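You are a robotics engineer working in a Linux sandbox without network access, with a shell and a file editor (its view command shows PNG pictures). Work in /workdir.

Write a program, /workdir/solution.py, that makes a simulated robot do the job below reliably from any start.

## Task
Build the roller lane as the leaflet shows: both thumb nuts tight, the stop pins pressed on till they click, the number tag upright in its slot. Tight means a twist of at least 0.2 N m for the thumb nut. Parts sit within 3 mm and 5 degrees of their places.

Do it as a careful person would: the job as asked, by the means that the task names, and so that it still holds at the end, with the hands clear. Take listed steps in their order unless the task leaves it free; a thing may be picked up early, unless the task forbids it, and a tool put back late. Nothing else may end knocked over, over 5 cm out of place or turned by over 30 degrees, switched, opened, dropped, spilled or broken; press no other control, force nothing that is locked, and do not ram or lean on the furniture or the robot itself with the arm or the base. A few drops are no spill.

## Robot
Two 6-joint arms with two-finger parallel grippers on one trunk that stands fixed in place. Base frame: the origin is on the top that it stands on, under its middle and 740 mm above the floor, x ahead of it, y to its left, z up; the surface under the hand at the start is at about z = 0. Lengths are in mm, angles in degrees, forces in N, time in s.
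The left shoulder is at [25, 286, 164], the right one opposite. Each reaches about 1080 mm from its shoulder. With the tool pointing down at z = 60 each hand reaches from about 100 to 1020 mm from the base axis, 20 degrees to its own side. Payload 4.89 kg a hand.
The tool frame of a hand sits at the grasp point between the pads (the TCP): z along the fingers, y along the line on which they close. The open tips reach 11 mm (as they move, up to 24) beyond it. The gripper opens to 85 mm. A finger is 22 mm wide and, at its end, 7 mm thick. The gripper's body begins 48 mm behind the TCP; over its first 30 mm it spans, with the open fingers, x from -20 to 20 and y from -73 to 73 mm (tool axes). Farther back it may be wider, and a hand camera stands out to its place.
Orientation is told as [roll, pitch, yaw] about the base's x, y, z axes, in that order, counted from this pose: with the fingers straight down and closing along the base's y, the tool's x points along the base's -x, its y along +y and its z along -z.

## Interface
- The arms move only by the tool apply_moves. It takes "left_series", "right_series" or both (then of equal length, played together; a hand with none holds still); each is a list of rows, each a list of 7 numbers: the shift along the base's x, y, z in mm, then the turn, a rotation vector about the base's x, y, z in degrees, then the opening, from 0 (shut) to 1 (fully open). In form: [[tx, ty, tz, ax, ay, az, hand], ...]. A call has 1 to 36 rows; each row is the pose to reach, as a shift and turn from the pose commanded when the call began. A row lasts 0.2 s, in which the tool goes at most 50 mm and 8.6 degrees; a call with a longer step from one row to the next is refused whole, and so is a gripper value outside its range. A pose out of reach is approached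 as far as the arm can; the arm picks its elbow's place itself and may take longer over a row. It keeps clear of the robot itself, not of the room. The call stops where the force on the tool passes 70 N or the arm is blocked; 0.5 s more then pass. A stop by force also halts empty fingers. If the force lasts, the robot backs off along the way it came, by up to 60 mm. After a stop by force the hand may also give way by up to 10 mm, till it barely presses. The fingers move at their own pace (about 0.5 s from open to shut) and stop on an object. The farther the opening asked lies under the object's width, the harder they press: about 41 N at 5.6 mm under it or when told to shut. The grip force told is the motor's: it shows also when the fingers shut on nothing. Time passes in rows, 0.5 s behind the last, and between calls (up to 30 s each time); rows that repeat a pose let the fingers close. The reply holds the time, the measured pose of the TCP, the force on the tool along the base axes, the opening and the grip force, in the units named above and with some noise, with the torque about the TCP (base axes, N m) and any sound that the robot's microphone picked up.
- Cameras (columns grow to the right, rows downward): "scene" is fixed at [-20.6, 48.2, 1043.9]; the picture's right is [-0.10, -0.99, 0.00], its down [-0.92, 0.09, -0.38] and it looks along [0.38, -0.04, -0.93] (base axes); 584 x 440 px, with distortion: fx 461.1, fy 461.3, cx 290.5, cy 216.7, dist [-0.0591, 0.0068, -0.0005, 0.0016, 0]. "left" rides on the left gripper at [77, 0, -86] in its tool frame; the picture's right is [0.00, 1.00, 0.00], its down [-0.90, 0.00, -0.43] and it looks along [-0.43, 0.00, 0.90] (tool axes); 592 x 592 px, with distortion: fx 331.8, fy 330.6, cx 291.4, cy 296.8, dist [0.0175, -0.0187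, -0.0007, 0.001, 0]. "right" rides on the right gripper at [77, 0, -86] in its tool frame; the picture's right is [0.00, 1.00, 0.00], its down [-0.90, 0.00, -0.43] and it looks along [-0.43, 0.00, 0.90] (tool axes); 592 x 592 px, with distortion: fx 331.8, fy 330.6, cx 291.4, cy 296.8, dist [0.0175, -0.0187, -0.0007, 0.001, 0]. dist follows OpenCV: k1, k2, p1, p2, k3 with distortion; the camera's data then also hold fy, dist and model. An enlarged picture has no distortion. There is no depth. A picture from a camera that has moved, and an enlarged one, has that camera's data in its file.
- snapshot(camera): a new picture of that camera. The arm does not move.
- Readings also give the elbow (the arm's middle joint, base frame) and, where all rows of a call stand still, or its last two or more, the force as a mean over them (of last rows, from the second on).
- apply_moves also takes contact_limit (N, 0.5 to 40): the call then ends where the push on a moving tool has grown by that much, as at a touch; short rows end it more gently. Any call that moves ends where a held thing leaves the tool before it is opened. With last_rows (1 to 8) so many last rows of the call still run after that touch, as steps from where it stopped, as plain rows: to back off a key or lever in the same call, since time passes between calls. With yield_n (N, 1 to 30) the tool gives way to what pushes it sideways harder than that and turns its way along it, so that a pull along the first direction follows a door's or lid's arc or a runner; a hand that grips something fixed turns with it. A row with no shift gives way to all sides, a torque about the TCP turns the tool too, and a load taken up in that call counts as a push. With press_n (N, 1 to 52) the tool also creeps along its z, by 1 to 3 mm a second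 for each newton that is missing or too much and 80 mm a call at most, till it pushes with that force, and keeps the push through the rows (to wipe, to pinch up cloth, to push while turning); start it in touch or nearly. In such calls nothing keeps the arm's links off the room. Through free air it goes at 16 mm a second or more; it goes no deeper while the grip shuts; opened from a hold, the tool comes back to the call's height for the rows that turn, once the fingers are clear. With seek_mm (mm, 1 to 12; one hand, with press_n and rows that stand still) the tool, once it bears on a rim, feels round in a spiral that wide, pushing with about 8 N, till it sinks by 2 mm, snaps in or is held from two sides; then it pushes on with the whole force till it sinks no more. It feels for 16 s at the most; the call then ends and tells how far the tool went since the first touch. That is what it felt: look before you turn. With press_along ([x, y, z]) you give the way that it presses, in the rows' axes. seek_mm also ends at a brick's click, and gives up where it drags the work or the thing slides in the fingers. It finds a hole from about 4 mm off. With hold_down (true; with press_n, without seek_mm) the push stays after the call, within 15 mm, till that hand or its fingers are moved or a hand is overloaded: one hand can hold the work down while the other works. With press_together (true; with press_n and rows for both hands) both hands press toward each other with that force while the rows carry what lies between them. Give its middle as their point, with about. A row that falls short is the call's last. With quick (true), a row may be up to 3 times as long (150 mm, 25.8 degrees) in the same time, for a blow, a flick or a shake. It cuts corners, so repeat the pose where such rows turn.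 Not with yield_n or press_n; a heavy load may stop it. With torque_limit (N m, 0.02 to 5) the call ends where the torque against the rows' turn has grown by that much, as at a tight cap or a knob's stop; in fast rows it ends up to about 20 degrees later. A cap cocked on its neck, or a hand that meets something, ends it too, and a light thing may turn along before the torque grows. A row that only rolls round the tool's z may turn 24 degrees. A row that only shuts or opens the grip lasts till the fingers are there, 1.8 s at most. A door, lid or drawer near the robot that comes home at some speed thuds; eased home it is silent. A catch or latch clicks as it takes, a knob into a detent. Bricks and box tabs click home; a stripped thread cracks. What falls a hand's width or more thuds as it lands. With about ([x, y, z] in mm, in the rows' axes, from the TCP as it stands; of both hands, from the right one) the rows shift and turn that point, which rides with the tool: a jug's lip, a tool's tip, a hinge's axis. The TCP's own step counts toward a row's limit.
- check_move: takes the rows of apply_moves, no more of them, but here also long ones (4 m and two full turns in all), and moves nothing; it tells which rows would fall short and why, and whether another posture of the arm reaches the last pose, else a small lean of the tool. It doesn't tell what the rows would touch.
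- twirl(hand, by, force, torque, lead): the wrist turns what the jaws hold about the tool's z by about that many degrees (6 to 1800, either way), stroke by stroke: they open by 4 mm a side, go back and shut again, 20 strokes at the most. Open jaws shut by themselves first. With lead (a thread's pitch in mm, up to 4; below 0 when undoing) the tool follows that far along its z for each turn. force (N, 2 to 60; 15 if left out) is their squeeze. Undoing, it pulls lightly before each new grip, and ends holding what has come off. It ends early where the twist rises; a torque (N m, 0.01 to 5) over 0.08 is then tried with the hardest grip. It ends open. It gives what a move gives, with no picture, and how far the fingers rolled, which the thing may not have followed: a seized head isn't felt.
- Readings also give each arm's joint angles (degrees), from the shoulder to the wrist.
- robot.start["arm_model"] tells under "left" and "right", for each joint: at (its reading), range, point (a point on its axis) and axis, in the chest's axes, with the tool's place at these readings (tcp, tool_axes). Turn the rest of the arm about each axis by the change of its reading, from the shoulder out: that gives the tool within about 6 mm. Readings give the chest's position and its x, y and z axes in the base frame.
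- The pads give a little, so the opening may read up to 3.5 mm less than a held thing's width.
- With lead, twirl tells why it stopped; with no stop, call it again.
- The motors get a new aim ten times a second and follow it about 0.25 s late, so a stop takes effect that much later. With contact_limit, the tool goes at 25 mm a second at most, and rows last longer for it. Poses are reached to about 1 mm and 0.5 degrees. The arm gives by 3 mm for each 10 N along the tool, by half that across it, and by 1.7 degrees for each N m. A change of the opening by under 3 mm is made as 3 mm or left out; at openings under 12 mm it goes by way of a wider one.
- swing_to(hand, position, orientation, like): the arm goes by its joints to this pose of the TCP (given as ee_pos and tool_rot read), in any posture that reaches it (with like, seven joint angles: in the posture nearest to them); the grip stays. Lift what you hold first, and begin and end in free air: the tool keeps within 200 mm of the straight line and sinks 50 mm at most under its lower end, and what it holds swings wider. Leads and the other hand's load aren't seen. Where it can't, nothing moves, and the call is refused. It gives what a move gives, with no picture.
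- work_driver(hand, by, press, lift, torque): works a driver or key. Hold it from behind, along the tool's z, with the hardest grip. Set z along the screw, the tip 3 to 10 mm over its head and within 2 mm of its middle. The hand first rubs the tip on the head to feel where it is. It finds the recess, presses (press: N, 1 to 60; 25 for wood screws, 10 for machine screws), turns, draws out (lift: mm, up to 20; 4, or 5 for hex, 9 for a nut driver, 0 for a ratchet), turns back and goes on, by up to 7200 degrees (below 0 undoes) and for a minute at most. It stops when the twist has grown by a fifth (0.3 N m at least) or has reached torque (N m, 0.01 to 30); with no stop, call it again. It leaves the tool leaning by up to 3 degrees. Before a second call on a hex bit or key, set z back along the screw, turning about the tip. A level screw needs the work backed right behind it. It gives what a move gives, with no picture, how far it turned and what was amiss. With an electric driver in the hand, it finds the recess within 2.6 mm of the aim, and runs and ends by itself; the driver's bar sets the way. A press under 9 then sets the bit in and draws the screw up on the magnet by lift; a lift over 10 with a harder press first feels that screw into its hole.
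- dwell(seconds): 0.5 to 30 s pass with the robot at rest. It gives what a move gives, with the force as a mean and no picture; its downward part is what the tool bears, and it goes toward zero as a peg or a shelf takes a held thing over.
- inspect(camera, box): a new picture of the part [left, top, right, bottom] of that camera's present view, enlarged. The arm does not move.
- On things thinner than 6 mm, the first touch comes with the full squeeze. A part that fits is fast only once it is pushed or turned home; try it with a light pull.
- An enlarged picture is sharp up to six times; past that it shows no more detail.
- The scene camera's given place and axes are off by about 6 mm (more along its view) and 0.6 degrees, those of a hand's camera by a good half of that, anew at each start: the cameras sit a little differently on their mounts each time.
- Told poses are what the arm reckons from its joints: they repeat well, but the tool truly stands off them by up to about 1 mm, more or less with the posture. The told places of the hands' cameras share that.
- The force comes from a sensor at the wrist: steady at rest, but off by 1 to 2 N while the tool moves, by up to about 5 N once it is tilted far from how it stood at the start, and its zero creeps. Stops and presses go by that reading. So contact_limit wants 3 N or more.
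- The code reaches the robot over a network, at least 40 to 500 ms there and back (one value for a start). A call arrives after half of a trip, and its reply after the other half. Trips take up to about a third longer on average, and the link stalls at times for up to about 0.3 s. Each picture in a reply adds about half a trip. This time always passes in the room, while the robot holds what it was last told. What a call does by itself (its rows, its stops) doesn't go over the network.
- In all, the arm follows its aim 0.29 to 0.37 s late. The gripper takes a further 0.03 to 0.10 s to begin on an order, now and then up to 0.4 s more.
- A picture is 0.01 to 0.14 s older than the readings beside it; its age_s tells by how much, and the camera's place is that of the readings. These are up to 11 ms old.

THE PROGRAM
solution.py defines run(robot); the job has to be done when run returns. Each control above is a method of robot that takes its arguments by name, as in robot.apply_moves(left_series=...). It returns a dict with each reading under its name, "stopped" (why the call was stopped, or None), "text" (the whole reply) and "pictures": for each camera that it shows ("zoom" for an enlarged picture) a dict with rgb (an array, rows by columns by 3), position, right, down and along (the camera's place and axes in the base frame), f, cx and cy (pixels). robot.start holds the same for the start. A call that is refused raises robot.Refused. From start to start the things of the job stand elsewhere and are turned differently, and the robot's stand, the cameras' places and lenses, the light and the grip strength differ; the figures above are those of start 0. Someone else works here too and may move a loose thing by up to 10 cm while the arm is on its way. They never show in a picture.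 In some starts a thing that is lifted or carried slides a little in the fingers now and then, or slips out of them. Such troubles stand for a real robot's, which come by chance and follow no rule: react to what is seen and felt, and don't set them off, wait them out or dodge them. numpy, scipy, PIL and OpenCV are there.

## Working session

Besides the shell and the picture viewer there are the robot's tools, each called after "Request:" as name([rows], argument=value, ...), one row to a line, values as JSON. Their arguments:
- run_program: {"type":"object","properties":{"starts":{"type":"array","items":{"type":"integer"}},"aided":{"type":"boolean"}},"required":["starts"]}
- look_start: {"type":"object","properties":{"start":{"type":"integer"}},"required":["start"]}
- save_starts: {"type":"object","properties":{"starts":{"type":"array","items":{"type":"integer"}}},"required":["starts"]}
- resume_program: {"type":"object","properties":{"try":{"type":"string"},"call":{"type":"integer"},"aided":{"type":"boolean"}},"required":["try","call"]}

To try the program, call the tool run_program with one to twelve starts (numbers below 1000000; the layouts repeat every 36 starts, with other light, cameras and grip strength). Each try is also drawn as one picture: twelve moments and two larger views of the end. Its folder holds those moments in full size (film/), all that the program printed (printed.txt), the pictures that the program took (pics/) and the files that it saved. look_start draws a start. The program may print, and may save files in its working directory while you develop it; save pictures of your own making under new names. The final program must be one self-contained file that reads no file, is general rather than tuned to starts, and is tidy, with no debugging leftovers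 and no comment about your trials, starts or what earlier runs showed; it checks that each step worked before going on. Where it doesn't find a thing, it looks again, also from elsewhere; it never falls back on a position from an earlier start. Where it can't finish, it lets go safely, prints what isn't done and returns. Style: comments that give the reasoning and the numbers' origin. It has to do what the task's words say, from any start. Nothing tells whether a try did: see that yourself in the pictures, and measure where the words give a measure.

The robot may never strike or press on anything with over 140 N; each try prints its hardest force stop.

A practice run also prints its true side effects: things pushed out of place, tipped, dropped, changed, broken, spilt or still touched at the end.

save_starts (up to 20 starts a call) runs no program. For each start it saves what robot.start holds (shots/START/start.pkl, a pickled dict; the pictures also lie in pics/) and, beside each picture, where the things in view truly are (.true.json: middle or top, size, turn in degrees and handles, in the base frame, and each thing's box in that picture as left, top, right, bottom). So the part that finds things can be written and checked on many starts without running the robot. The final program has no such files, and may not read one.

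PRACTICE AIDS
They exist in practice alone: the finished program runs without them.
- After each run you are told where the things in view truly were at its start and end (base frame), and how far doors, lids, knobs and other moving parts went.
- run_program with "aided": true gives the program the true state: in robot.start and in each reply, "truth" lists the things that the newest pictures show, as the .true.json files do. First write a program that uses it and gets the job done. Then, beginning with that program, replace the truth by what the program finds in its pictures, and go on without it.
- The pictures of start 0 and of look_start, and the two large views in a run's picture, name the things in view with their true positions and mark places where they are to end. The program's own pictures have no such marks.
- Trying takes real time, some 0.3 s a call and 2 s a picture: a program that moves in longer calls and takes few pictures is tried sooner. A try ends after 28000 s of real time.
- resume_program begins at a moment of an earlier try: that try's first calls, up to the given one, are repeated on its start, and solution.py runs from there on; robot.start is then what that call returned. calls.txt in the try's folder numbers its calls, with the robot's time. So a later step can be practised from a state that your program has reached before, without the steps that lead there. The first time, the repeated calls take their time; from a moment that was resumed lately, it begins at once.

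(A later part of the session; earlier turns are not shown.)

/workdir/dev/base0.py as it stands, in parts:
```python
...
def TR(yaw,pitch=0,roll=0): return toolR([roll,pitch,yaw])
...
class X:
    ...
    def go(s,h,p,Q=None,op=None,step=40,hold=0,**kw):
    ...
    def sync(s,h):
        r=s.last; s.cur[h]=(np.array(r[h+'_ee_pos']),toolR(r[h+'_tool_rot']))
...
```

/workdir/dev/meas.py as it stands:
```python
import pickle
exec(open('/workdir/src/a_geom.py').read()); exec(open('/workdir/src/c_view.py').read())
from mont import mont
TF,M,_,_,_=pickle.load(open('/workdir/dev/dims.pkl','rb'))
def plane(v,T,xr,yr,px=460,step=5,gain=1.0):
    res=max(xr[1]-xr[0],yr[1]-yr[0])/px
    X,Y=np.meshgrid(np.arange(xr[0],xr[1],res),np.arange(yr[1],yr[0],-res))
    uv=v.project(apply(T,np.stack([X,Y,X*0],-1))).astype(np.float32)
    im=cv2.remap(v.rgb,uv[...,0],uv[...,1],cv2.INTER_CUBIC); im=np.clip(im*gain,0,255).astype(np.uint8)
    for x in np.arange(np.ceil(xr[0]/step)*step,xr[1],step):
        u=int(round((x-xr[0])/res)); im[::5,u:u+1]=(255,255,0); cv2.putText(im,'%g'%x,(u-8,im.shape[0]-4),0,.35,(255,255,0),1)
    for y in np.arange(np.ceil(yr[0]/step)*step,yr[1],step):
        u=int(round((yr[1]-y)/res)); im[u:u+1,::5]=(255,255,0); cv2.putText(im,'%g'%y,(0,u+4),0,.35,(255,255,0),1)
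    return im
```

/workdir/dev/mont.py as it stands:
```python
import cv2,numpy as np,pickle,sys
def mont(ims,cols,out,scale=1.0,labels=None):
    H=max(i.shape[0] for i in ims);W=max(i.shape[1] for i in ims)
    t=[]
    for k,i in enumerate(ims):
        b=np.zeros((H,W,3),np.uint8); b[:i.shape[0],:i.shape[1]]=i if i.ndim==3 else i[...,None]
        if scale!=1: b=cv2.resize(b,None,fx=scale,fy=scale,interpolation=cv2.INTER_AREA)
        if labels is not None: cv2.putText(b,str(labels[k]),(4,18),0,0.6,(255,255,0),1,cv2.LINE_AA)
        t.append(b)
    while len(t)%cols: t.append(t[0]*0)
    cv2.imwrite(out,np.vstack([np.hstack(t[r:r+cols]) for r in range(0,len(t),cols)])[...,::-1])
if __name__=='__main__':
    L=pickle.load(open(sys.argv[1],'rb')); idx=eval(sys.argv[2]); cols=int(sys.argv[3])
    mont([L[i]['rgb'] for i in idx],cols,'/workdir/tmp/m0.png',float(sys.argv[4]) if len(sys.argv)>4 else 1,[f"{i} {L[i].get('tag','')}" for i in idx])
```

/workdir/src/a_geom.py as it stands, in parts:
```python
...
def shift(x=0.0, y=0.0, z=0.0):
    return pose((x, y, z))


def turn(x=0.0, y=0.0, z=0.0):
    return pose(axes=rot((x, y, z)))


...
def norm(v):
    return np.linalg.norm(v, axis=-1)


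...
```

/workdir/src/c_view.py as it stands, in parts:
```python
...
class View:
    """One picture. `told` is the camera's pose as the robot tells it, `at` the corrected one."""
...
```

```bash
cd /workdir; cut -c1-420 runs/007_start0/printed.txt; python3 dev/mont.py runs/007_start0/log.pkl "[0,1]" 2
```

```text
yaw 0
left [242. 234.  25.] every row is in reach
left [221. 256.  25.] left hand would fall short: row 1 (row 1: the arm would meet the robot's body; short by 25.0 mm and 0.0 degrees; no clear posture reaches the last pose from here; it does with the tool turned by [0.0, 15.0, 0.0] degrees about the base axes)
left [207. 270.  25.] left hand would fall short: row 1 (row 1: the arm would meet the robot's body; short by 44.0 mm and 0.0 degrees; no clear posture reaches the last pose from here; it does with the tool turned by [0.0, 15.0, 0.0] degrees about the base axes)
left [196. 281.  25.] left hand would fall short: row 1 (row 1: the arm would meet the robot's body; short by 57.0 mm and 0.0 degrees; no clear posture reaches the last pose from here; it does with the tool turned by [11.0, 11.0, 0.0] degrees about the base axes)
left [186. 291.  25.] left hand would fall short: row 1 (row 1: the arm would meet the robot's body; short by 74.0 mm and 0.0 degrees; no clear posture reaches the last pose from here; it does with the tool turned by [0.0, 30.0, 0.0] degrees about the base axes)
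left [172. 306.  25.] left hand would fall short: row 1 (row 1: the arm would meet the robot's body; short by 95.0 mm and 0.0 degrees; no clear posture reaches the last pose from here; it does with the tool turned by [21.0, 21.0, 0.0] degrees about the base axes)
left [158. 320.  25.] left hand would fall short: row 1 (row 1: the arm would meet the robot's body; short by 114.0 mm and 0.0 degrees; no clear posture reaches the last pose from here)
yaw 90
left [242. 234.  25.] every row is in reach
left [221. 256.  25.] left hand would fall short: row 1 (row 1: the arm would meet the robot's body; short by 25.0 mm and 11.0 degrees; no clear posture reaches the last pose from here; it does with the tool turned by [0.0, -15.0, 0.0] degrees about the base axes)
left [207. 270.  25.] left hand would fall short: row 1 (row 1: the arm would meet the robot's body; short by 43.0 mm and 17.0 degrees; no clear posture reaches the last pose from here; it does with the tool turned by [0.0, -15.0, 0.0] degrees about the base axes)
left [196. 281.  25.] left hand would fall short: row 1 (row 1: the arm would meet the robot's body; short by 56.0 mm and 22.0 degrees; another posture of the arm reaches the last pose)
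left [186. 291.  25.] left hand would fall short: row 1 (row 1: the arm would meet the robot's body; short by 67.0 mm and 25.0 degrees; no clear posture reaches the last pose from here; it does with the tool turned by [11.0, 11.0, 0.0] degrees about the base axes)
left [172. 306.  25.] left hand would fall short: row 1 (row 1: the arm would meet the robot's body; short by 82.0 mm and 30.0 degrees; no clear posture reaches the last pose from here; it does with the tool turned by [11.0, -11.0, 0.0] degrees about the base axes)
left [158. 320.  25.] left hand would fall short: row 1 (row 1: the arm would meet the robot's body; short by 97.0 mm and 34.0 degrees; no clear posture reaches the last pose from here; it does with the tool turned by [15.0, 0.0, 0.0] degrees about the base axes)
yaw 179
left [242. 234.  25.] left hand would fall short: row 1 (row 1: joint 6 at its end (1 is at the shoulder); short by 18.0 mm and 16.0 degrees; another posture of the arm reaches the last pose)
left [221. 256.  25.] left hand would fall short: row 1 (row 1: the arm would meet the robot's body; short by 25.0 mm and 21.0 degrees; no clear posture reaches the last pose from here; it does with the tool turned by [15.0, 0.0, 0.0] degrees about the base axes)
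left [207. 270.  25.] left hand would fall short: row 1 (row 1: the arm would meet the robot's body; short by 43.0 mm and 36.0 degrees; no clear posture reaches the last pose from here; it does with the tool turned by [15.0, 0.0, 0.0] degrees about the base axes)
left [196. 281.  25.] left hand would fall short: row 1 (row 1: the arm would meet the robot's body; short by 56.0 mm and 44.0 degrees; another posture of the arm reaches the last pose)
left [186. 291.  25.] left hand would fall short: row 1 (row 1: the arm would meet the robot's body; short by 68.0 mm and 52.0 degrees; no clear posture reaches the last pose from here; it does with the tool turned by [15.0, 0.0, 0.0] degrees about the base axes)
left [172. 306.  25.] left hand would fall short: row 1 (row 1: the arm would meet the robot's body; short by 82.0 mm and 59.0 degrees; no clear posture reaches the last pose from here; it does with the tool turned by [15.0, 0.0, 0.0] degrees about the base axes)
left [158. 320.  25.] left hand would fall short: row 1 (row 1: the arm would meet the robot's body; short by 96.0 mm and 66.0 degrees; no clear posture reaches the last pose from here; it does with the tool turned by [30.0, -1.0, 0.0] degrees about the base axes)
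post
left [140   0  25] every row is in reach
left [140   0  25] left hand would fall short: row 1 (row 1: joint 6 at its end (1 is at the shoulder); short by 111.0 mm and 49.0 degrees; another posture of the arm reaches the last pose)
left [120   0  25] every row is in reach
left [120   0  25] left hand would fall short: row 1 (row 1: joint 6 at its end (1 is at the shoulder); short by 118.0 mm and 50.0 degrees; another posture of the arm reaches the last pose)
left [100   0  25] left hand would fall short: row 1 (row 1: the arm would meet the robot's body; short by 14.0 mm and 0.0 degrees; no clear posture reaches the last pose from here; it does with the tool turned by [-11.0, 11.0, 0.0] degrees about the base axes)
left [100   0  25] left hand would fall short: row 1 (row 1: joint 6 at its end (1 is at the shoulder); short by 124.0 mm and 51.0 degrees; another posture of the arm reaches the last pose)
left [80 60 25] every row is in reach
left [80 60 25] left hand would fall short: row 1 (row 1: joint 6 at its end (1 is at the shoulder); short by 112.0 mm and 49.0 degrees; another posture of the arm reaches the last pose)
left [ 60 100  25] every row is in reach
left [ 60 100  25] left hand would fall short: row 1 (row 1: joint 6 at its end (1 is at the shoulder); short by 107.0 mm and 47.0 degrees; another posture of the arm reaches the last pose)
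left [ 45 121  25] every row is in reach
left [ 45 121  25] left hand would fall short: row 1 (row 1: joint 6 at its end (1 is at the shoulder); short by 106.0 mm and 46.0 degrees; another posture of the arm reaches the last pose)
left [ 20 130  25] every row is in reach
left [ 20 130  25] left hand would fall short: row 1 (row 1: joint 6 at its end (1 is at the shoulder); short by 114.0 mm and 48.0 degrees; another posture of the arm reaches the last pose)
far
left [ 300 -200   40] every row is in reach
left [ 300 -300   40] left hand would fall short: row 1 (row 1: the arm would meet the other arm; short by 50.0 mm and 0.0 degrees; no clear posture reaches the last pose from here; it does with the tool turned by [0.0, 15.0, 0.0] degrees about the base axes)
left [ 300 -350   40] left hand would fall short: row 1 (row 1: the arm would meet the other arm; short by 93.0 mm and 0.0 degrees; no clear posture reaches the last pose from here; it does with the tool turned by [0.0, 15.0, 0.0] degrees about the base axes)
left [ 300 -400   40] left hand would fall short: row 1 (row 1: the arm would meet the other arm; short by 135.0 mm and 0.0 degrees; another posture of the arm reaches the last pose)
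left [ 300 -450   40] left hand would fall short: row 1 (row 1: the arm would meet the other arm; short by 175.0 mm and 0.0 degrees; another posture of the arm reaches the last pose)
left [ 300 -500   40] left hand would fall short: row 1 (row 1: the arm would meet the other arm; short by 210.0 mm and 0.0 degrees; no clear posture reaches the last pose from here)
right [174 460  25] right hand would fall short: row 1 (row 1: the arm would meet the other arm; short by 246.0 mm and 0.0 degrees; no clear posture reaches the last pose from here)
right [174 460  25] right hand would fall short: row 1 (row 1: the arm would meet the other arm; short by 219.0 mm and 45.0 degrees; no clear posture reaches the last pose from here)
right [174 460  25] right hand would fall short: row 1 (row 1: the arm would meet the other arm; short by 249.0 mm and 101.0 degrees; no clear posture reaches the last pose from here)
right [174 460  25] right hand would fall short: row 1 (row 1: the arm would meet the other arm; short by 219.0 mm and 45.0 degrees; no clear posture reaches the last pose from here)
right [193 374  25] right hand would fall short: row 1 (row 1: the arm would meet the other arm; short by 206.0 mm and 0.0 degrees; no clear posture reaches the last pose from here)
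right [193 374  25] right hand would fall short: row 1 (row 1: the arm would meet the other arm; short by 178.0 mm and 42.0 degrees; no clear posture reaches the last pose from here)
right [193 374  25] right hand would fall short: row 1 (row 1: the arm would meet the other arm; short by 200.0 mm and 93.0 degrees; no clear posture reaches the last pose from here)
right [193 374  25] right hand would fall short: row 1 (row 1: the arm would meet the other arm; short by 164.0 mm and 38.0 degrees; no clear posture reaches the last pose from here)
right [ 33 290  25] right hand would fall short: row 1 (row 1: the arm would meet the other arm; short by 277.0 mm and 0.0 degrees; no clear posture reaches the last pose from here)
right [ 33 290  25] right hand would fall short: row 1 (row 1: the arm would meet the other arm; short by 303.0 mm and 58.0 degrees; no clear posture reaches the last pose from here; it does with the tool turned by [0.0, -30.0, 0.0] degrees about the base axes)
right [ 33 290  25] right hand would fall short: row 1 (row 1: the arm would meet the other arm; short by 310.0 mm and 119.0 degrees; no clear posture reaches the last pose from here)
right [ 33 290  25] right hand would fall short: row 1 (row 1: the arm would meet the other arm; short by 297.0 mm and 57.0 degrees; no clear posture reaches the last pose from here; it does with the tool turned by [30.0, 0.0, 0.0] degrees about the base axes)
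right [165 320  25] right hand would fall short: row 1 (row 1: the arm would meet the other arm; short by 205.0 mm and 0.0 degrees; no clear posture reaches the last pose from here)
right [165 320  25] right hand would fall short: row 1 (row 1: the arm would meet the other arm; short by 199.0 mm and 47.0 degrees; no clear posture reaches the last pose from here)
right [165 320  25] right hand would fall short: row 1 (row 1: the arm would meet the other arm; short by 209.0 mm and 99.0 degrees; no clear posture reaches the last pose from here)
right [165 320  25] right hand would fall short: row 1 (row 1: the arm would meet the other arm; short by 204.0 mm and 48.0 degrees; no clear posture reaches the last pose from here)
right [111 258  25] right hand would fall short: row 1 (row 1: the arm would meet the other arm; short by 213.0 mm and 0.0 degrees; no clear posture reaches the last pose from here)
right [111 258  25] right hand would fall short: row 1 (row 1: the arm would meet the other arm; short by 232.0 mm and 52.0 degrees; no clear posture reaches the last pose from here)
right [111 258  25] right hand would fall short: row 1 (row 1: the arm would meet the other arm; short by 233.0 mm and 104.0 degrees; no clear posture reaches the last pose from here)
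right [111 258  25] right hand would fall short: row 1 (row 1: the arm would meet the other arm; short by 231.0 mm and 51.0 degrees; no clear posture reaches the last pose from here)
right [ 73 220  25] right hand would fall short: row 1 (row 1: the arm would meet the other arm; short by 215.0 mm and 0.0 degrees; no clear posture reaches the last pose from here; it does with the tool turned by [15.0, 0.0, 0.0] degrees about the base axes)
right [ 73 220  25] right hand would fall short: row 1 (row 1: the arm would meet the other arm; short by 254.0 mm and 53.0 degrees; no clear posture reaches the last pose from here; it does with the tool turned by [0.0, -15.0, 0.0] degrees about the base axes)
right [ 73 220  25] right hand would fall short: row 1 (row 1: the arm would meet the other arm; short by 243.0 mm and 102.0 degrees; no clear posture reaches the last pose from here; it does with the tool turned by [15.0, 0.0, 0.0] degrees about the base axes)
right [ 73 220  25] right hand would fall short: row 1 (row 1: the arm would meet the other arm; short by 247.0 mm and 52.0 degrees; no clear posture reaches the last pose from here; it does with the tool turned by [11.0, -11.0, 0.0] degrees about the base axes)
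 t 21.6 [499.7, 599.9, 500.0] [0.0, 0.0, 0.0] F [-0.5, 0.2, -0.4] T [-0.04, -0.09, 0.0] op 34.5 0.0 None []
 t 21.6 [400.4, 199.5, 299.7] [-0.2, 0.0, 0.1] F [-0.3, 0.7, 0.2] T [-0.08, -0.07, 0.01] op 85.2 0.0 None []
[-38.6, -0.7, 0.0, 67.7, 67.1, 90.0, -38.6] [50.3, 28.5, 0.0, 60.8, 89.2, 90.2, 50.3]
```

View /workdir/tmp/m0.png

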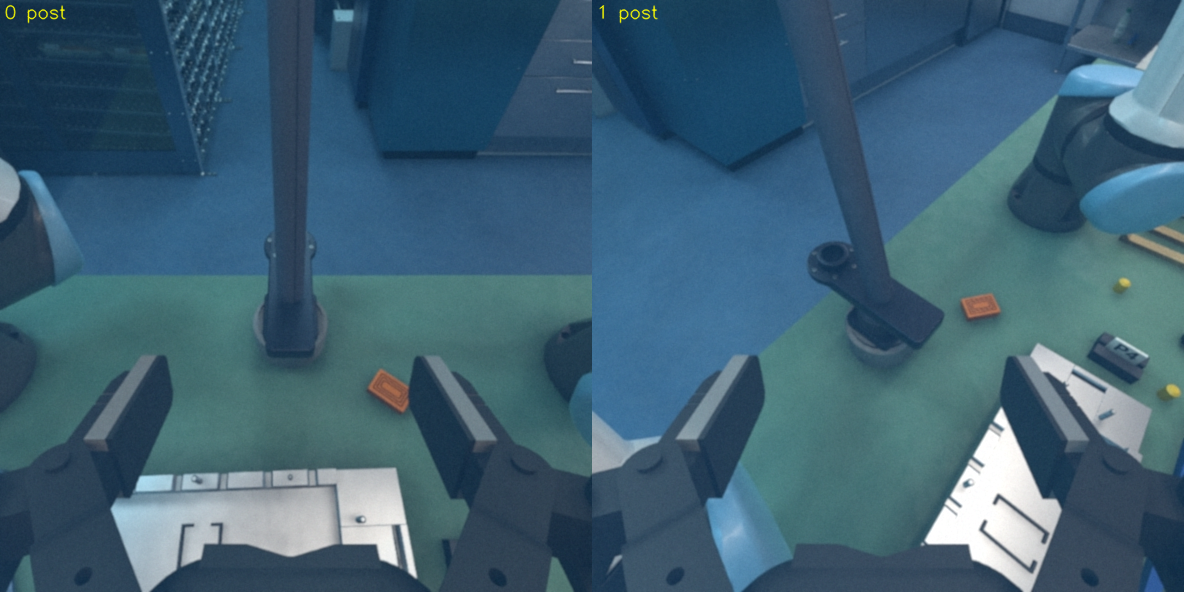

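```bash
cd /workdir/dev; cat > kin0.py <<'EOF'
SIDE={'left':-1,'right':1}
def fk(h,q):
    side=SIDE[h]; q1,q2,q4,q5,q6,q7=np.radians(q); phi=side*q1
    u=np.array([np.cos(phi),np.sin(phi),0]); lat=side*np.array([-u[1],u[0],0]); Z=np.array([0,0,1.])
    d=lambda a:np.sin(a)*u+np.cos(a)*Z
    S=np.array([60,-420*side,164.]); E=S+425*d(q2); W1=E+392*d(q2+q4); a=q2+q4-q5; n=d(np.pi/2+a); W=W1+134*lat+100*n
    z=d(np.pi+a)*np.sin(q6)+lat*np.cos(q6); x=-n*np.cos(q7)+np.cross(side*z,-n)*np.sin(q7)
    return W+242*z,np.array([x,np.cross(z,x),z]).T,dict(S=S,E=E,W1=W1,W=W,lat=lat,n=n,u=u)
def ik(h,p,R):
    side=SIDE[h]; z=R[:,2]; S=np.array([60,-420*side,164.]); W=p-242*z; d=W-S; r=np.hypot(*d[:2])
    if r<135: return None
    phi=np.arctan2(d[1],d[0])-side*np.arcsin(134/r)
    u=np.array([np.cos(phi),np.sin(phi),0]); lat=side*np.array([-u[1],u[0],0]); Z=np.array([0,0,1.])
    a=np.arctan2(-z@u,-z[2]); n=np.cos(a)*u-np.sin(a)*Z
    w=W-100*n-S; x,y=w@u,w[2]; c=(x*x+y*y-425**2-392**2)/(2*425*392)
    if abs(c)>1: return None
    q4=np.arccos(c); q2=np.arctan2(x,y)-np.arctan2(392*np.sin(q4),425+392*c)
    q7=np.arctan2(side*z@np.cross(-n,R[:,0]),-n@R[:,0])
    q=np.degrees([side*phi,q2,q4,q2+q4-a,np.arccos(z@lat),q7]); q[0]=(q[0]+180)%360-180
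    return q
def joints(r,h): return np.delete(r[h+'_joint angles'],2)
def gojoint(x,h,q):
    q0=joints(x.last,h); N=int(np.abs(q-q0).max()/1)+2
    P=[fk(h,q0+(q-q0)*k/N)[:2] for k in range(N+1)]
    keep=[P[0]]
    for k in range(1,N+1):
        if k==N or np.linalg.norm(P[k+1][0]-keep[-1][0])>40 or Rot.from_matrix(P[k+1][1]@keep[-1][1].T).magnitude()>np.radians(7.5): keep.append(P[k])
    keep=keep[1:]
    for i in range(0,len(keep),20):
        p0,Q0=x.cur[h]
        rows=[[*(p-p0),*Rot.from_matrix(Q@Q0.T).as_rotvec(degrees=True),x.op[h]] for p,Q in keep[i:i+20]]
        x.last=x.r.apply_moves(**{h+'_series':rows}); x.cur[h]=keep[i:i+20][-1]
        if x.last['stopped']: print(x.last['stopped'])
    e=np.linalg.norm(x.cur[h][0]-x.last[h+'_ee_pos'])
    if e>5: print('joint move short',h,q,joints(x.last,h),x.last['text'][-300:]); x.sync(h)
EOF
cat > e4.py <<'EOF'
def run(robot):
    x=X(robot); rng=np.random.default_rng(0); out=[]
    for h in ('left','right'): print(fk(h,joints(x.last,h))[0],x.last[h+'_ee_pos'],ik(h,*x.cur[h]),joints(x.last,h))
    def chk(h,p,Q):
        p0,Q0=x.cur[h]; rv=Rot.from_matrix(Q@Q0.T).as_rotvec(degrees=True)
        r=robot.check_move(**{h+'_series':[[*(np.array(p)-p0),*rv,x.op[h]]]})
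        out.append(dict(h=h,p0=p0,Q0=Q0,p=np.array(p),Q=Q,op=x.op[h],text=r['text'],other=joints(x.last,'left' if h=='right' else 'right')))
    def rq(y0,t=35,dy=100):
        a=rng.uniform(0,2*np.pi); k=rng.uniform(0,t)*(rng.random()<.7)
        return Rot.from_rotvec([k*np.cos(a),k*np.sin(a),0],degrees=True).as_matrix()@TR(y0+rng.uniform(-dy,dy))
    x.go('left',[500,200,400]); x.go('right',[500,-400,400])
    gojoint(x,'right',np.array([-120,-10,70,60,90,0.]))
    h='left'
    for st,yaw,op in (((380,330,130),0,.4),((380,330,130),70,1),((380,330,130),-70,.4)):
        x.go(h,st,TR(yaw),op=op)
        for i in range(50):
            a=rng.uniform(-1.5,.7); r=rng.uniform(60,160)
            chk(h,[60+r*np.cos(a),420+r*np.sin(a),rng.uniform(15,200) if i%2 else 25],rq(yaw))
    for st,yaw,op in (((220,100,130),0,.4),((220,100,130),-90,.4),((220,-20,130),-170,.4),((220,-20,130),-90,1),((220,-20,130),30,.2)):
        x.go(h,st,TR(yaw),op=op)
        for i in range(40):
            chk(h,[rng.uniform(-40,40),rng.uniform(-130,110),rng.uniform(15,300) if i%3==0 else rng.uniform(20,90)],rq(yaw,25,70))
    x.go(h,(300,-50,200),TR(-60),op=.4)
    for q1 in (-120,-165,-80):
        gojoint(x,'right',np.array([q1,-10,70,60,90,0.]))
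        for i in range(45):
            chk(h,[rng.uniform(60,200),rng.uniform(-480,-330),rng.uniform(20,120)],rq(-60,25))
    x.go(h,(400,200,300),TR(-60),op=.4)
    gojoint(x,h,np.array([-160,-10,70,60,90,0.]))
    robot.snapshot(camera='scene')
    h='right'
    gojoint(x,h,np.array([10,0,90,90,90,0.]))
    for st,yaw in (((300,50,200),60),((250,200,150),140)):
        x.go(h,st,TR(yaw),op=.4)
        for i in range(45):
            chk(h,[rng.uniform(0,200),rng.uniform(280,480),rng.uniform(20,120)],rq(yaw,25,70))
    pickle.dump(out,open('chk.pkl','wb'))
EOF
cat base0.py kin0.py e4.py > ../solution.py
```

```text
(no output)
```

Request:
run_program(starts=[0])

```text
start 0: the program ran to its end; ended at 136 s after 599 calls; force stops 0; side effects: none; picture: runs/008_start0/film.png
truly, at the start (base frame, mm): lane frame middle [250.0, -63.0, 33.0], turned -88.0 degrees; tag reader middle [83.0, 128.0, 8.0], turned -38.0 degrees; lane roller middle [245.0, -309.0, 24.0], turned -63.0 degrees; brake roller middle [320.0, -459.0, 24.0], turned -63.0 degrees; lane roller middle [264.0, -346.0, 24.0], turned -63.0 degrees; lane roller middle [283.0, -384.0, 24.0], turned -63.0 degrees; lane roller middle [301.0, -421.0, 24.0], turned -63.0 degrees; lane roller middle [339.0, -496.0, 24.0], turned -63.0 degrees; guide rail middle [376.0, 35.0, 7.0], turned -90.0 degrees; guide rail middle [411.0, -3.0, 7.0], turned -90.0 degrees; stop bar middle [454.0, 244.0, 6.0], turned -116.0 degrees; number tag middle [267.0, 175.0, 24.0], turned -2.0 degrees; thumb nut middle [407.0, 333.0, 9.0], turned -124.0 degrees; stop pin middle [232.0, 303.0, 11.0], turned 123.0 degrees; thumb nut middle [341.0, 269.0, 9.0], turned 39.0 degrees; stop pin middle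 [334.0, 167.0, 11.0], turned 50.0 degrees
truly, at the end (base frame, mm): lane frame middle [250.0, -63.0, 33.0], turned -88.0 degrees; tag reader middle [83.0, 128.0, 8.0], turned -38.0 degrees; lane roller middle [245.0, -309.0, 24.0], turned -63.0 degrees; lane roller middle [264.0, -346.0, 24.0], turned -63.0 degrees; lane roller middle [283.0, -384.0, 24.0], turned -63.0 degrees; guide rail middle [376.0, 35.0, 7.0], turned -90.0 degrees; guide rail middle [411.0, -3.0, 7.0], turned -90.0 degrees; stop bar middle [454.0, 244.0, 6.0], turned -116.0 degrees; number tag middle [267.0, 175.0, 24.0], turned -2.0 degrees; thumb nut middle [407.0, 333.0, 9.0], turned -124.0 degrees; stop pin middle [232.0, 303.0, 11.0], turned 123.0 degrees; thumb nut middle [341.0, 269.0, 9.0], turned 39.0 degrees; stop pin middle [334.0, 167.0, 11.0], turned 50.0 degrees; tag holder middle [267.0, 175.0, 10.0], turned -92.0 degrees; worn tine middle [306.0, 426.0, 9.0], turned 1.0 degrees; worn tine middle [306.0, 478.0, 9.0], turned -1.0 degrees
[538.88433035 157.74344946 318.83036028] [538.9, 158.0, 318.9] [14.48412184  5.08952612 88.80046967 93.9868175  90.02501116 14.48410071] [14.5  5.1 88.8 94.  90.  14.5]
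[ 603.97910229 -340.56586737  300.37303748] [604.4, -340.5, 300.3] [-5.78839631  5.95995205 90.54403371 96.50398575 90.         -5.88839631] [-5.8  5.9 90.6 96.5 90.  -5.9]
```

```bash
cd /workdir/dev; cat > an4.py <<'EOF'
import pickle,re,collections
exec(open('base0.py').read()); exec(open('kin0.py').read())
C=pickle.load(open('../runs/008_start0/chk.pkl','rb'))
def segd(a0,a1,b0,b1):
    t=np.linspace(0,1,41)[:,None]; P=a0+(a1-a0)*t; d=b1-b0
    s=np.clip((P-b0)@d/max(d@d,1e-9),0,1); return np.linalg.norm(P-b0-s[:,None]*d,axis=1).min()
def caps(h,q,op):
    p,R,k=fk(h,q); S,E,W1,W,lat,n=[k[i] for i in 'S E W1 W lat n'.split()]; Z=np.array([0,0,1.])
    t=lambda *a:p+R@np.array(a,float); w=op*42.5; tip=24-(57-np.sqrt(57**2-(w-6)**2))
    c=dict(base=(S-164*Z,S+20*Z,60),sh=(S+38*lat,S+158*lat,60),up=(S+138*lat,E+138*lat,50),elb=(E+27*lat,E+147*lat,55),fore=(E+7*lat,W1+7*lat,38),
      w1=(W1-13*lat,W1+127*lat,40),w2=(W-110*n,W+10*n,40),w3=(t(0,0,-262),t(0,0,-110),40),cam=(t(82,0,-100),t(82,0,-100),18),box=(t(-44,0,-100),t(-44,0,-102),20))
    for g in (-1,1):
        c['link%d'%g]=(t(0,g*55,-75),t(0,g*(w+20),tip-50),16); c['fin%d'%g]=(t(0,g*(w+7),tip-45),t(0,g*(w+7),tip-8),11)
    return c
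cnt=collections.Counter(); B=[]
for c in C:
    m=re.search(r'row 1: (.*?); short by ([\d.]+) mm and ([\d.]+)',c['text'])
    cnt[m.group(1) if m else c['text']]+=1
    if not m or 'meet' not in m.group(1): continue
    f=1-float(m.group(2))/np.linalg.norm(c['p']-c['p0'])
    p=c['p0']+f*(c['p']-c['p0']); Q=Rot.from_rotvec(f*Rot.from_matrix(c['Q']@c['Q0'].T).as_rotvec()).as_matrix()@c['Q0']
    q=ik(c['h'],p,Q)
    if q is None: continue
    B.append(dict(c,why=m.group(1),q=q,pb=p,Qb=Q,f=f))
if __name__=='__main__':
  print(cnt)
  G=collections.defaultdict(list)
  for b in B:
    A=caps(b['h'],b['q'],b['op']); o='left' if b['h']=='right' else 'right'; O=caps(o,b['other'],1)
    if 'other' in b['why']: d={(i,j):segd(*A[i][:2],*O[j][:2])-A[i][2]-O[j][2] for i in A for j in O}
    elif np.hypot(*b['pb'][:2])>230 and np.hypot(b['pb'][0]-60,b['pb'][1]+420*SIDE[b['h']])<330:
        d={(i,j):segd(*A[i][:2],*A[j][:2])-A[i][2]-A[j][2] for i in list(A)[5:] for j in ('base','sh','up')}
    else:
        P=dict(foot=(np.array([0,0,0.]),np.array([0,0,40.]),50),br=(np.array([-90,0,110.]),np.array([35,0,110.]),25),pole=(np.array([0,0,110.]),np.array([-300,0,1000.]),18))
        d={(i,j):segd(*A[i][:2],*P[j][:2])-A[i][2]-P[j][2] for i in list(A) for j in P}
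    k=min(d,key=d.get); G[(b['why'][14:],k)].append(round(d[k]))
  for k in sorted(G): print(k,sorted(G[k]))
EOF
python3 an4.py
```

```text
Counter({"the arm would meet the robot's body": 321, 'the arm would meet the other arm': 194, 'every row is in reach': 57, 'joint 6 at its end (1 is at the shoulder)': 2, 'joint 3 at its end (1 is at the shoulder)': 1})
('meet the other arm', ('box', 'base')) [2, 5, 6, 7, 7, 7, 8, 8, 8, 9, 9, 9, 9, 10, 10, 10, 10, 11, 11, 11, 11, 11, 11, 11, 11, 12, 12, 12, 12, 13, 13, 14, 15, 15, 15, 16, 17, 17, 17, 18, 18, 18, 19, 19, 21, 22, 25]
('meet the other arm', ('box', 'sh')) [2, 7, 17, 19, 20, 26]
('meet the other arm', ('box', 'up')) [21, 25, 25, 26, 27, 29, 30]
('meet the other arm', ('cam', 'base')) [12, 13, 13, 14, 14, 15, 15, 16, 16, 19, 20, 26]
('meet the other arm', ('link-1', 'base')) [10, 11, 12, 13, 13, 14, 14, 14, 14, 15, 15, 16, 16, 16, 16, 16, 16, 16, 16, 17, 17, 17, 17, 17, 18, 18, 19, 19, 20, 20, 20, 20, 20, 21, 21, 22, 23, 24]
('meet the other arm', ('link-1', 'sh')) [6, 10, 13, 15, 17, 18, 18, 18, 20, 23, 24, 28]
('meet the other arm', ('link-1', 'up')) [32, 33, 33]
('meet the other arm', ('link1', 'base')) [7, 7, 8, 10, 10, 12, 12, 12, 13, 14, 15, 16, 16, 17, 17, 18, 18, 19, 19, 19, 19, 20, 21, 22, 23, 24, 27]
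('meet the other arm', ('link1', 'sh')) [10, 20]
('meet the other arm', ('w2', 'up')) [-4, -3, -1, 0, 1, 1, 1, 1, 2, 3, 6, 7, 8, 9, 12, 13, 13, 13, 14, 15, 15, 16, 18, 18, 19, 19, 20, 20, 20, 20, 22, 22, 22, 24, 26, 27, 28, 29, 32]
('meet the other arm', ('w3', 'up')) [4]
("meet the robot's body", ('box', 'br')) [-14, 5, 6]
("meet the robot's body", ('box', 'pole')) [-6, 2, 4, 19]
("meet the robot's body", ('box', 'sh')) [28, 28, 29, 29, 29]
("meet the robot's body", ('cam', 'br')) [-13, 2]
("meet the robot's body", ('cam', 'pole')) [0, 0, 1, 1, 1, 1, 2, 2, 2, 2, 2, 3, 3, 3, 3, 3, 4, 4, 4, 5, 5, 5, 6, 7, 7, 9, 13, 19]
("meet the robot's body", ('cam', 'sh')) [10, 11, 11, 11, 13, 14, 15, 16, 16, 17, 18, 18, 18, 19, 20, 20, 20, 20, 21, 21, 22, 22, 22, 22, 23, 23, 23, 23, 23, 23, 23, 23, 24, 24, 24, 24, 24, 24, 24, 24, 24, 24, 25, 25, 25, 26, 26, 26, 27, 27, 27, 27, 27, 28, 29, 29, 29, 32, 34, 36, 38]
("meet the robot's body", ('elb', 'pole')) [69, 79, 87, 92, 98, 98, 105, 109, 109, 110, 111, 114, 118, 118]
("meet the robot's body", ('fin-1', 'br')) [-32, -26, -24, -24, -19, -18, -18, -16, -16, -4, 0, 3]
("meet the robot's body", ('fin-1', 'foot')) [-13, -9, -7, -5, -2, 1, 2, 3, 3, 6, 8]
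("meet the robot's body", ('fin-1', 'pole')) [8, 14]
("meet the robot's body", ('fin-1', 'sh')) [22, 33]
("meet the robot's body", ('fin1', 'br')) [-30, -25, -10, -1, 2]
("meet the robot's body", ('fin1', 'foot')) [-7]
("meet the robot's body", ('fin1', 'sh')) [19, 30, 31]
("meet the robot's body", ('link-1', 'br')) [-40, -37, -35, -35, -35, -33, -33, -33, -32, -32, -31, -30, -30, -29, -29, -28, -28, -28, -23, -22, -21, -21, -21, -20, -20, -19, -18, -17, -16, -16, -16, -13, -12, -10, -9, -9, -9, -7, -6, -6, -4, -4, -1, 0, 1, 1, 3, 10]
("meet the robot's body", ('link-1', 'pole')) [-1, 1, 3, 4, 6, 8, 24, 24]
("meet the robot's body", ('link-1', 'sh')) [23, 23, 23, 23, 24, 24, 25, 26, 26, 27, 27, 27, 27, 27, 27, 28, 28, 28, 28, 28, 28, 29, 29, 29, 29, 29, 29, 29, 29, 29, 29, 29, 29, 31, 31, 32, 35, 36, 37]
("meet the robot's body", ('link1', 'br')) [-31, -30, -30, -29, -27, -26, -26, -18, -17, -14, -14, -11, -10, -9, -7, -6, -6, -5, -1, 0, 2]
("meet the robot's body", ('link1', 'pole')) [8, 10, 17]
("meet the robot's body", ('link1', 'sh')) [19, 22, 22, 23, 24, 24, 25, 26, 26, 27, 27, 28, 29, 29, 30, 30, 30, 31, 31, 32, 32, 32, 32, 32, 32, 32, 33, 33]
("meet the robot's body", ('w1', 'base')) [37, 38, 38, 38, 38, 38, 39, 39, 39, 39]
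("meet the robot's body", ('w2', 'pole')) [13, 13, 15, 15, 15, 15, 17, 17, 22, 64]
("meet the robot's body", ('w3', 'pole')) [4]
```

```bash
cd /workdir/dev; python3 -c "
from meas import *
import pickle,json
ims=[]
for i in (34,9,30,23):
    s=pickle.load(open(f'../shots/{i}/start.pkl','rb')); v=View(s['pictures']['scene'])
    if i in (34,9,30): ims.append(plane(v,turn(90),(-400,200),(-50,750),px=620,step=50,gain=1.6))
    else: ims.append(plane(v,turn(90),(-500,100),(0,1100),px=620,step=50,gain=1.6))
for i in (7,4):
    s=pickle.load(open(f'../shots/{i}/start.pkl','rb')); v=View(s['pictures']['scene'])
    ims.append(plane(v,turn(90),(-500,100),(0,1200),px=620,step=50,gain=1.6))
L=pickle.load(open('../runs/007_start0/log.pkl','rb'))
ims.append(plane(View(L[1]),turn(90),(-150,100),(-20,280),px=580,step=20,gain=1.8))
s=pickle.load(open(f'../shots/8/start.pkl','rb')); v=View(s['pictures']['scene'])
ims.append(plane(v,shift(583,92+210)@turn(90),(-150,150),(-20,280),px=460,step=20,gain=1.3))
mont(ims,4,'../tmp/m0.png')
"

```

```text
(no output)
```

View /workdir/tmp/m0.png

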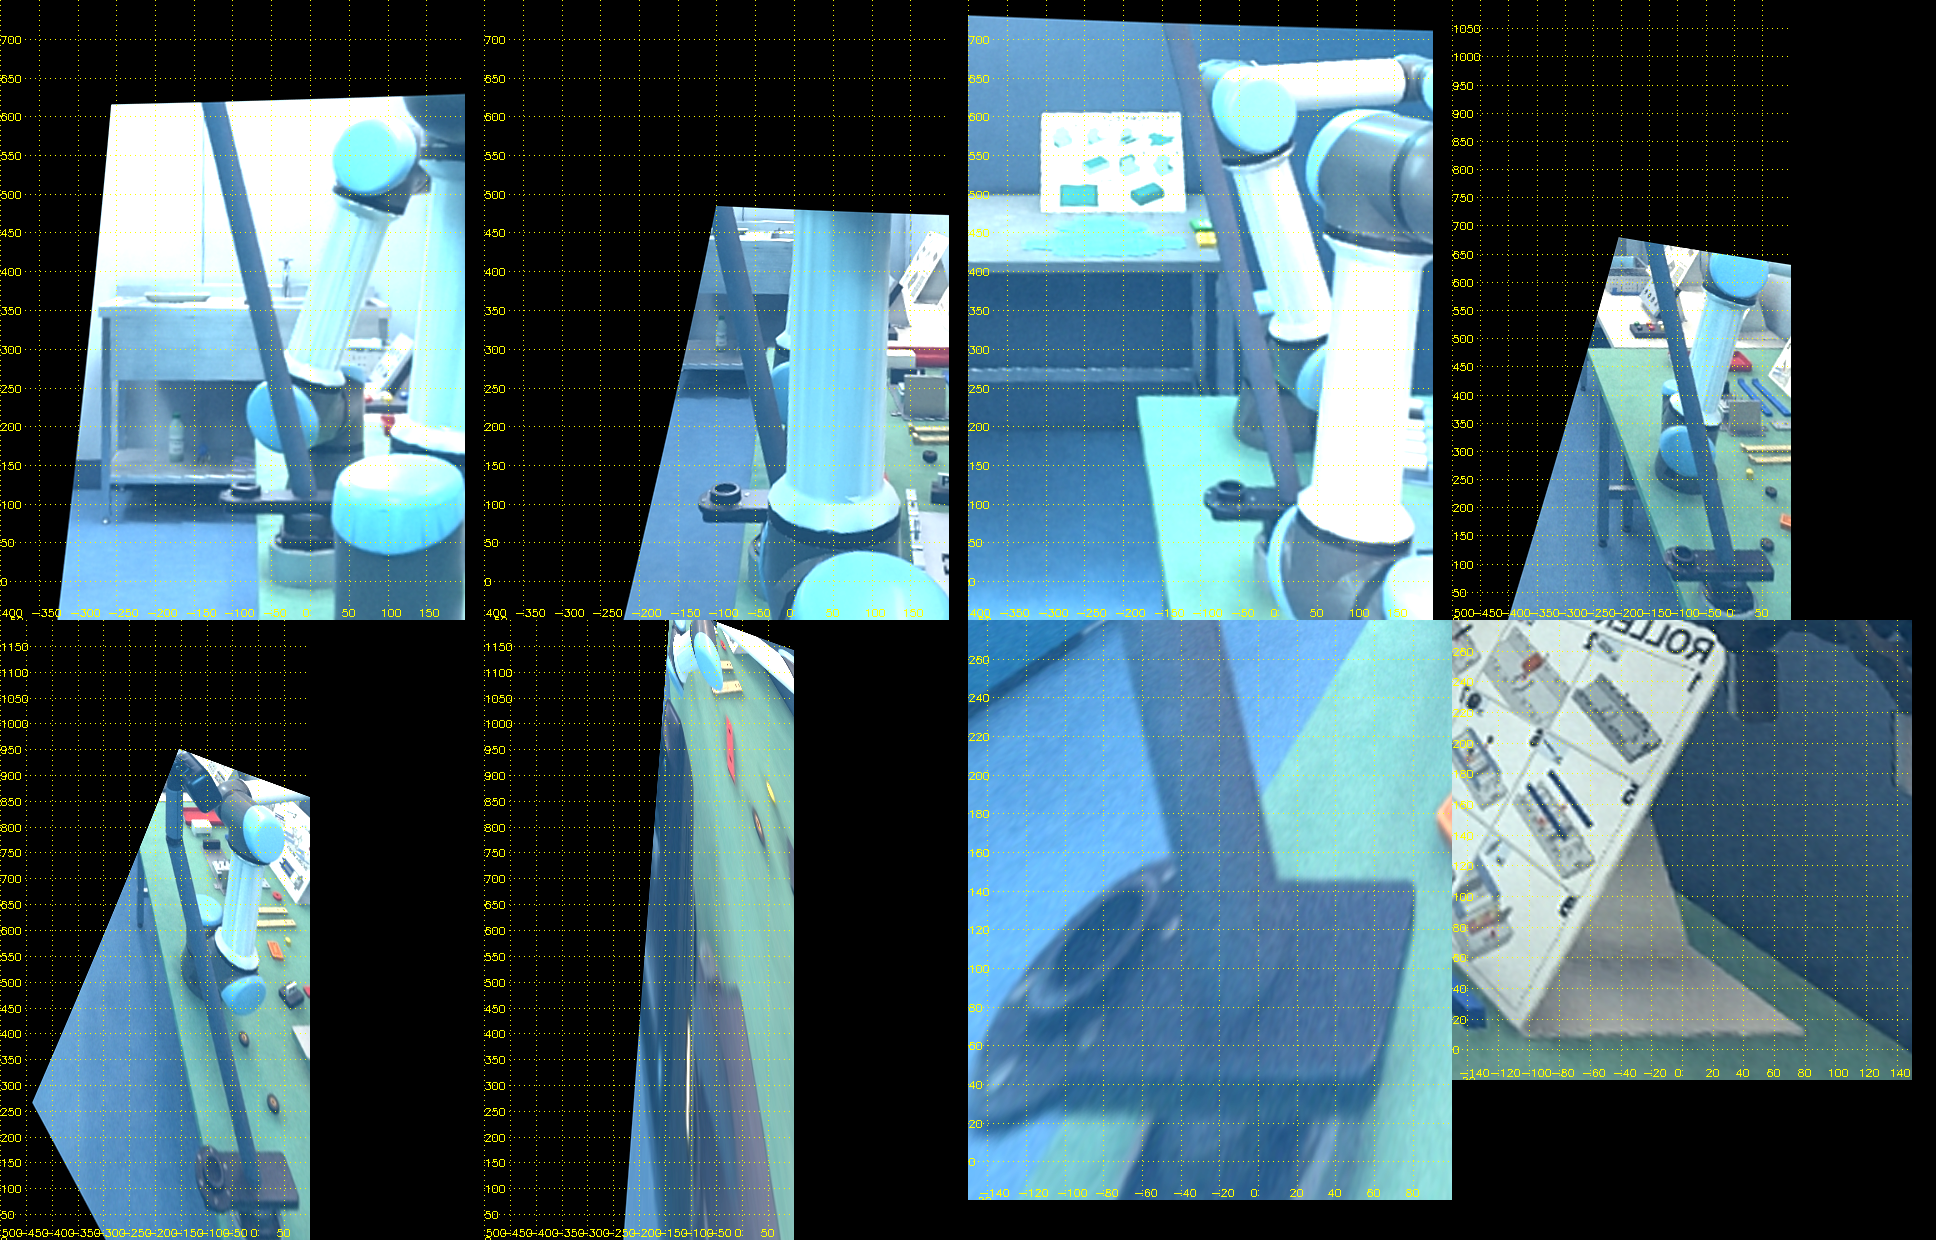

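```bash
cd /workdir/dev; sed -i "s/P=dict(foot=.*/P=dict(foot=(np.array([0,0,0.]),np.array([0,0,30.]),42),pole=(np.array([0,0,70.]),np.array([-165,0,780.]),15),top=(np.array([-165,0,780.]),np.array([-165,0,1100.]),15))/" an4.py; python3 an4.py | grep -E "pole|foot|top" | cut -c1-250
cat > e5.py <<'EOF'
def run(robot):
    x=X(robot); h='left'
    x.go('right',[500,-600,320])
    def rel(d,n=1,hold=0,rv=(0,0,0),tag='',**kw):
        rows=[[*(np.array(d)*k/n),*(np.array(rv)*k/n),.3] for k in range(1,n+1)]; rows+=[rows[-1]]*hold
        r=robot.apply_moves(left_series=rows,**kw); x.last=r; x.cur[h]=(x.cur[h][0]+d,x.cur[h][1])
        print(tag,d,'err',np.round(np.array(r[h+'_ee_pos'])-x.cur[h][0],1),r[h+'_tool_rot'],r[h+'_wrist_force'],r['clock'])
    for P in ([300,0,200],[250,-250,200]):
        x.go(h,[350,100,300],op=.3); x.go(h,P)
        rel((0,0,0),tag='settle'); rel((0,0,0),hold=5,tag='settle')
        rel((0,0,-60),3,2)
        for d in ((.3,0,0),(.3,0,0),(.3,0,0),(-.3,0,0),(-.3,0,0),(-.3,0,0),(0,.3,0),(0,.3,0),(0,-.6,0),(0,-.3,0),(1,0,0),(-1,0,0)): rel(d,1,1)
        for k in range(4): rel((0,0,-5),3,contact_limit=5)
        rel((0,0,5),1); rel((0,0,-5),2); rel((0,0,-5),2)
        for a in (.2,.2,-.2,-.2): rel((0,0,0),1,1,rv=(0,0,a))
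EOF
cat base0.py kin0.py e5.py > ../solution.py
```

```text
("meet the robot's body", ('box', 'pole')) [0, 6, 8, 8, 9, 10, 11, 12, 12]
("meet the robot's body", ('cam', 'pole')) [1, 3, 4, 5, 6, 6, 6, 6, 7, 7, 7, 7, 7, 8, 8, 8, 8, 8, 9, 9, 9, 9, 9, 9, 9, 9, 10, 10, 10, 10, 10, 10, 11, 11, 12, 13, 16]
("meet the robot's body", ('elb', 'pole')) [57, 64, 72, 77, 84, 86, 89, 93, 95, 96, 98, 99, 105, 105]
("meet the robot's body", ('fin-1', 'foot')) [0, 3, 4, 4, 4, 4, 5, 6, 7, 7, 8, 8, 9, 10, 10, 10, 11, 11, 11, 12, 12, 12, 12, 12, 12, 13, 13, 13, 14, 14, 15, 15, 16, 17, 24]
("meet the robot's body", ('fin-1', 'pole')) [10, 10, 11, 11]
("meet the robot's body", ('fin1', 'foot')) [2, 7, 8, 9, 9, 10, 11, 12, 12, 12, 16]
("meet the robot's body", ('fin1', 'pole')) [19]
("meet the robot's body", ('link-1', 'pole')) [5, 5, 5, 6, 6, 6, 7, 7, 7, 7, 8, 8, 8, 9, 10, 10, 10, 10, 10, 11, 11, 11, 12, 12, 13, 13, 15, 16]
("meet the robot's body", ('link1', 'pole')) [7, 8, 8, 10, 11, 12, 12]
("meet the robot's body", ('w2', 'pole')) [7, 7, 7, 7, 7, 7, 8, 8, 8, 8, 8, 8, 8, 9, 9, 9, 9, 10, 11, 12, 12, 15, 17, 66]
("meet the robot's body", ('w3', 'pole')) [6, 8, 9]
```

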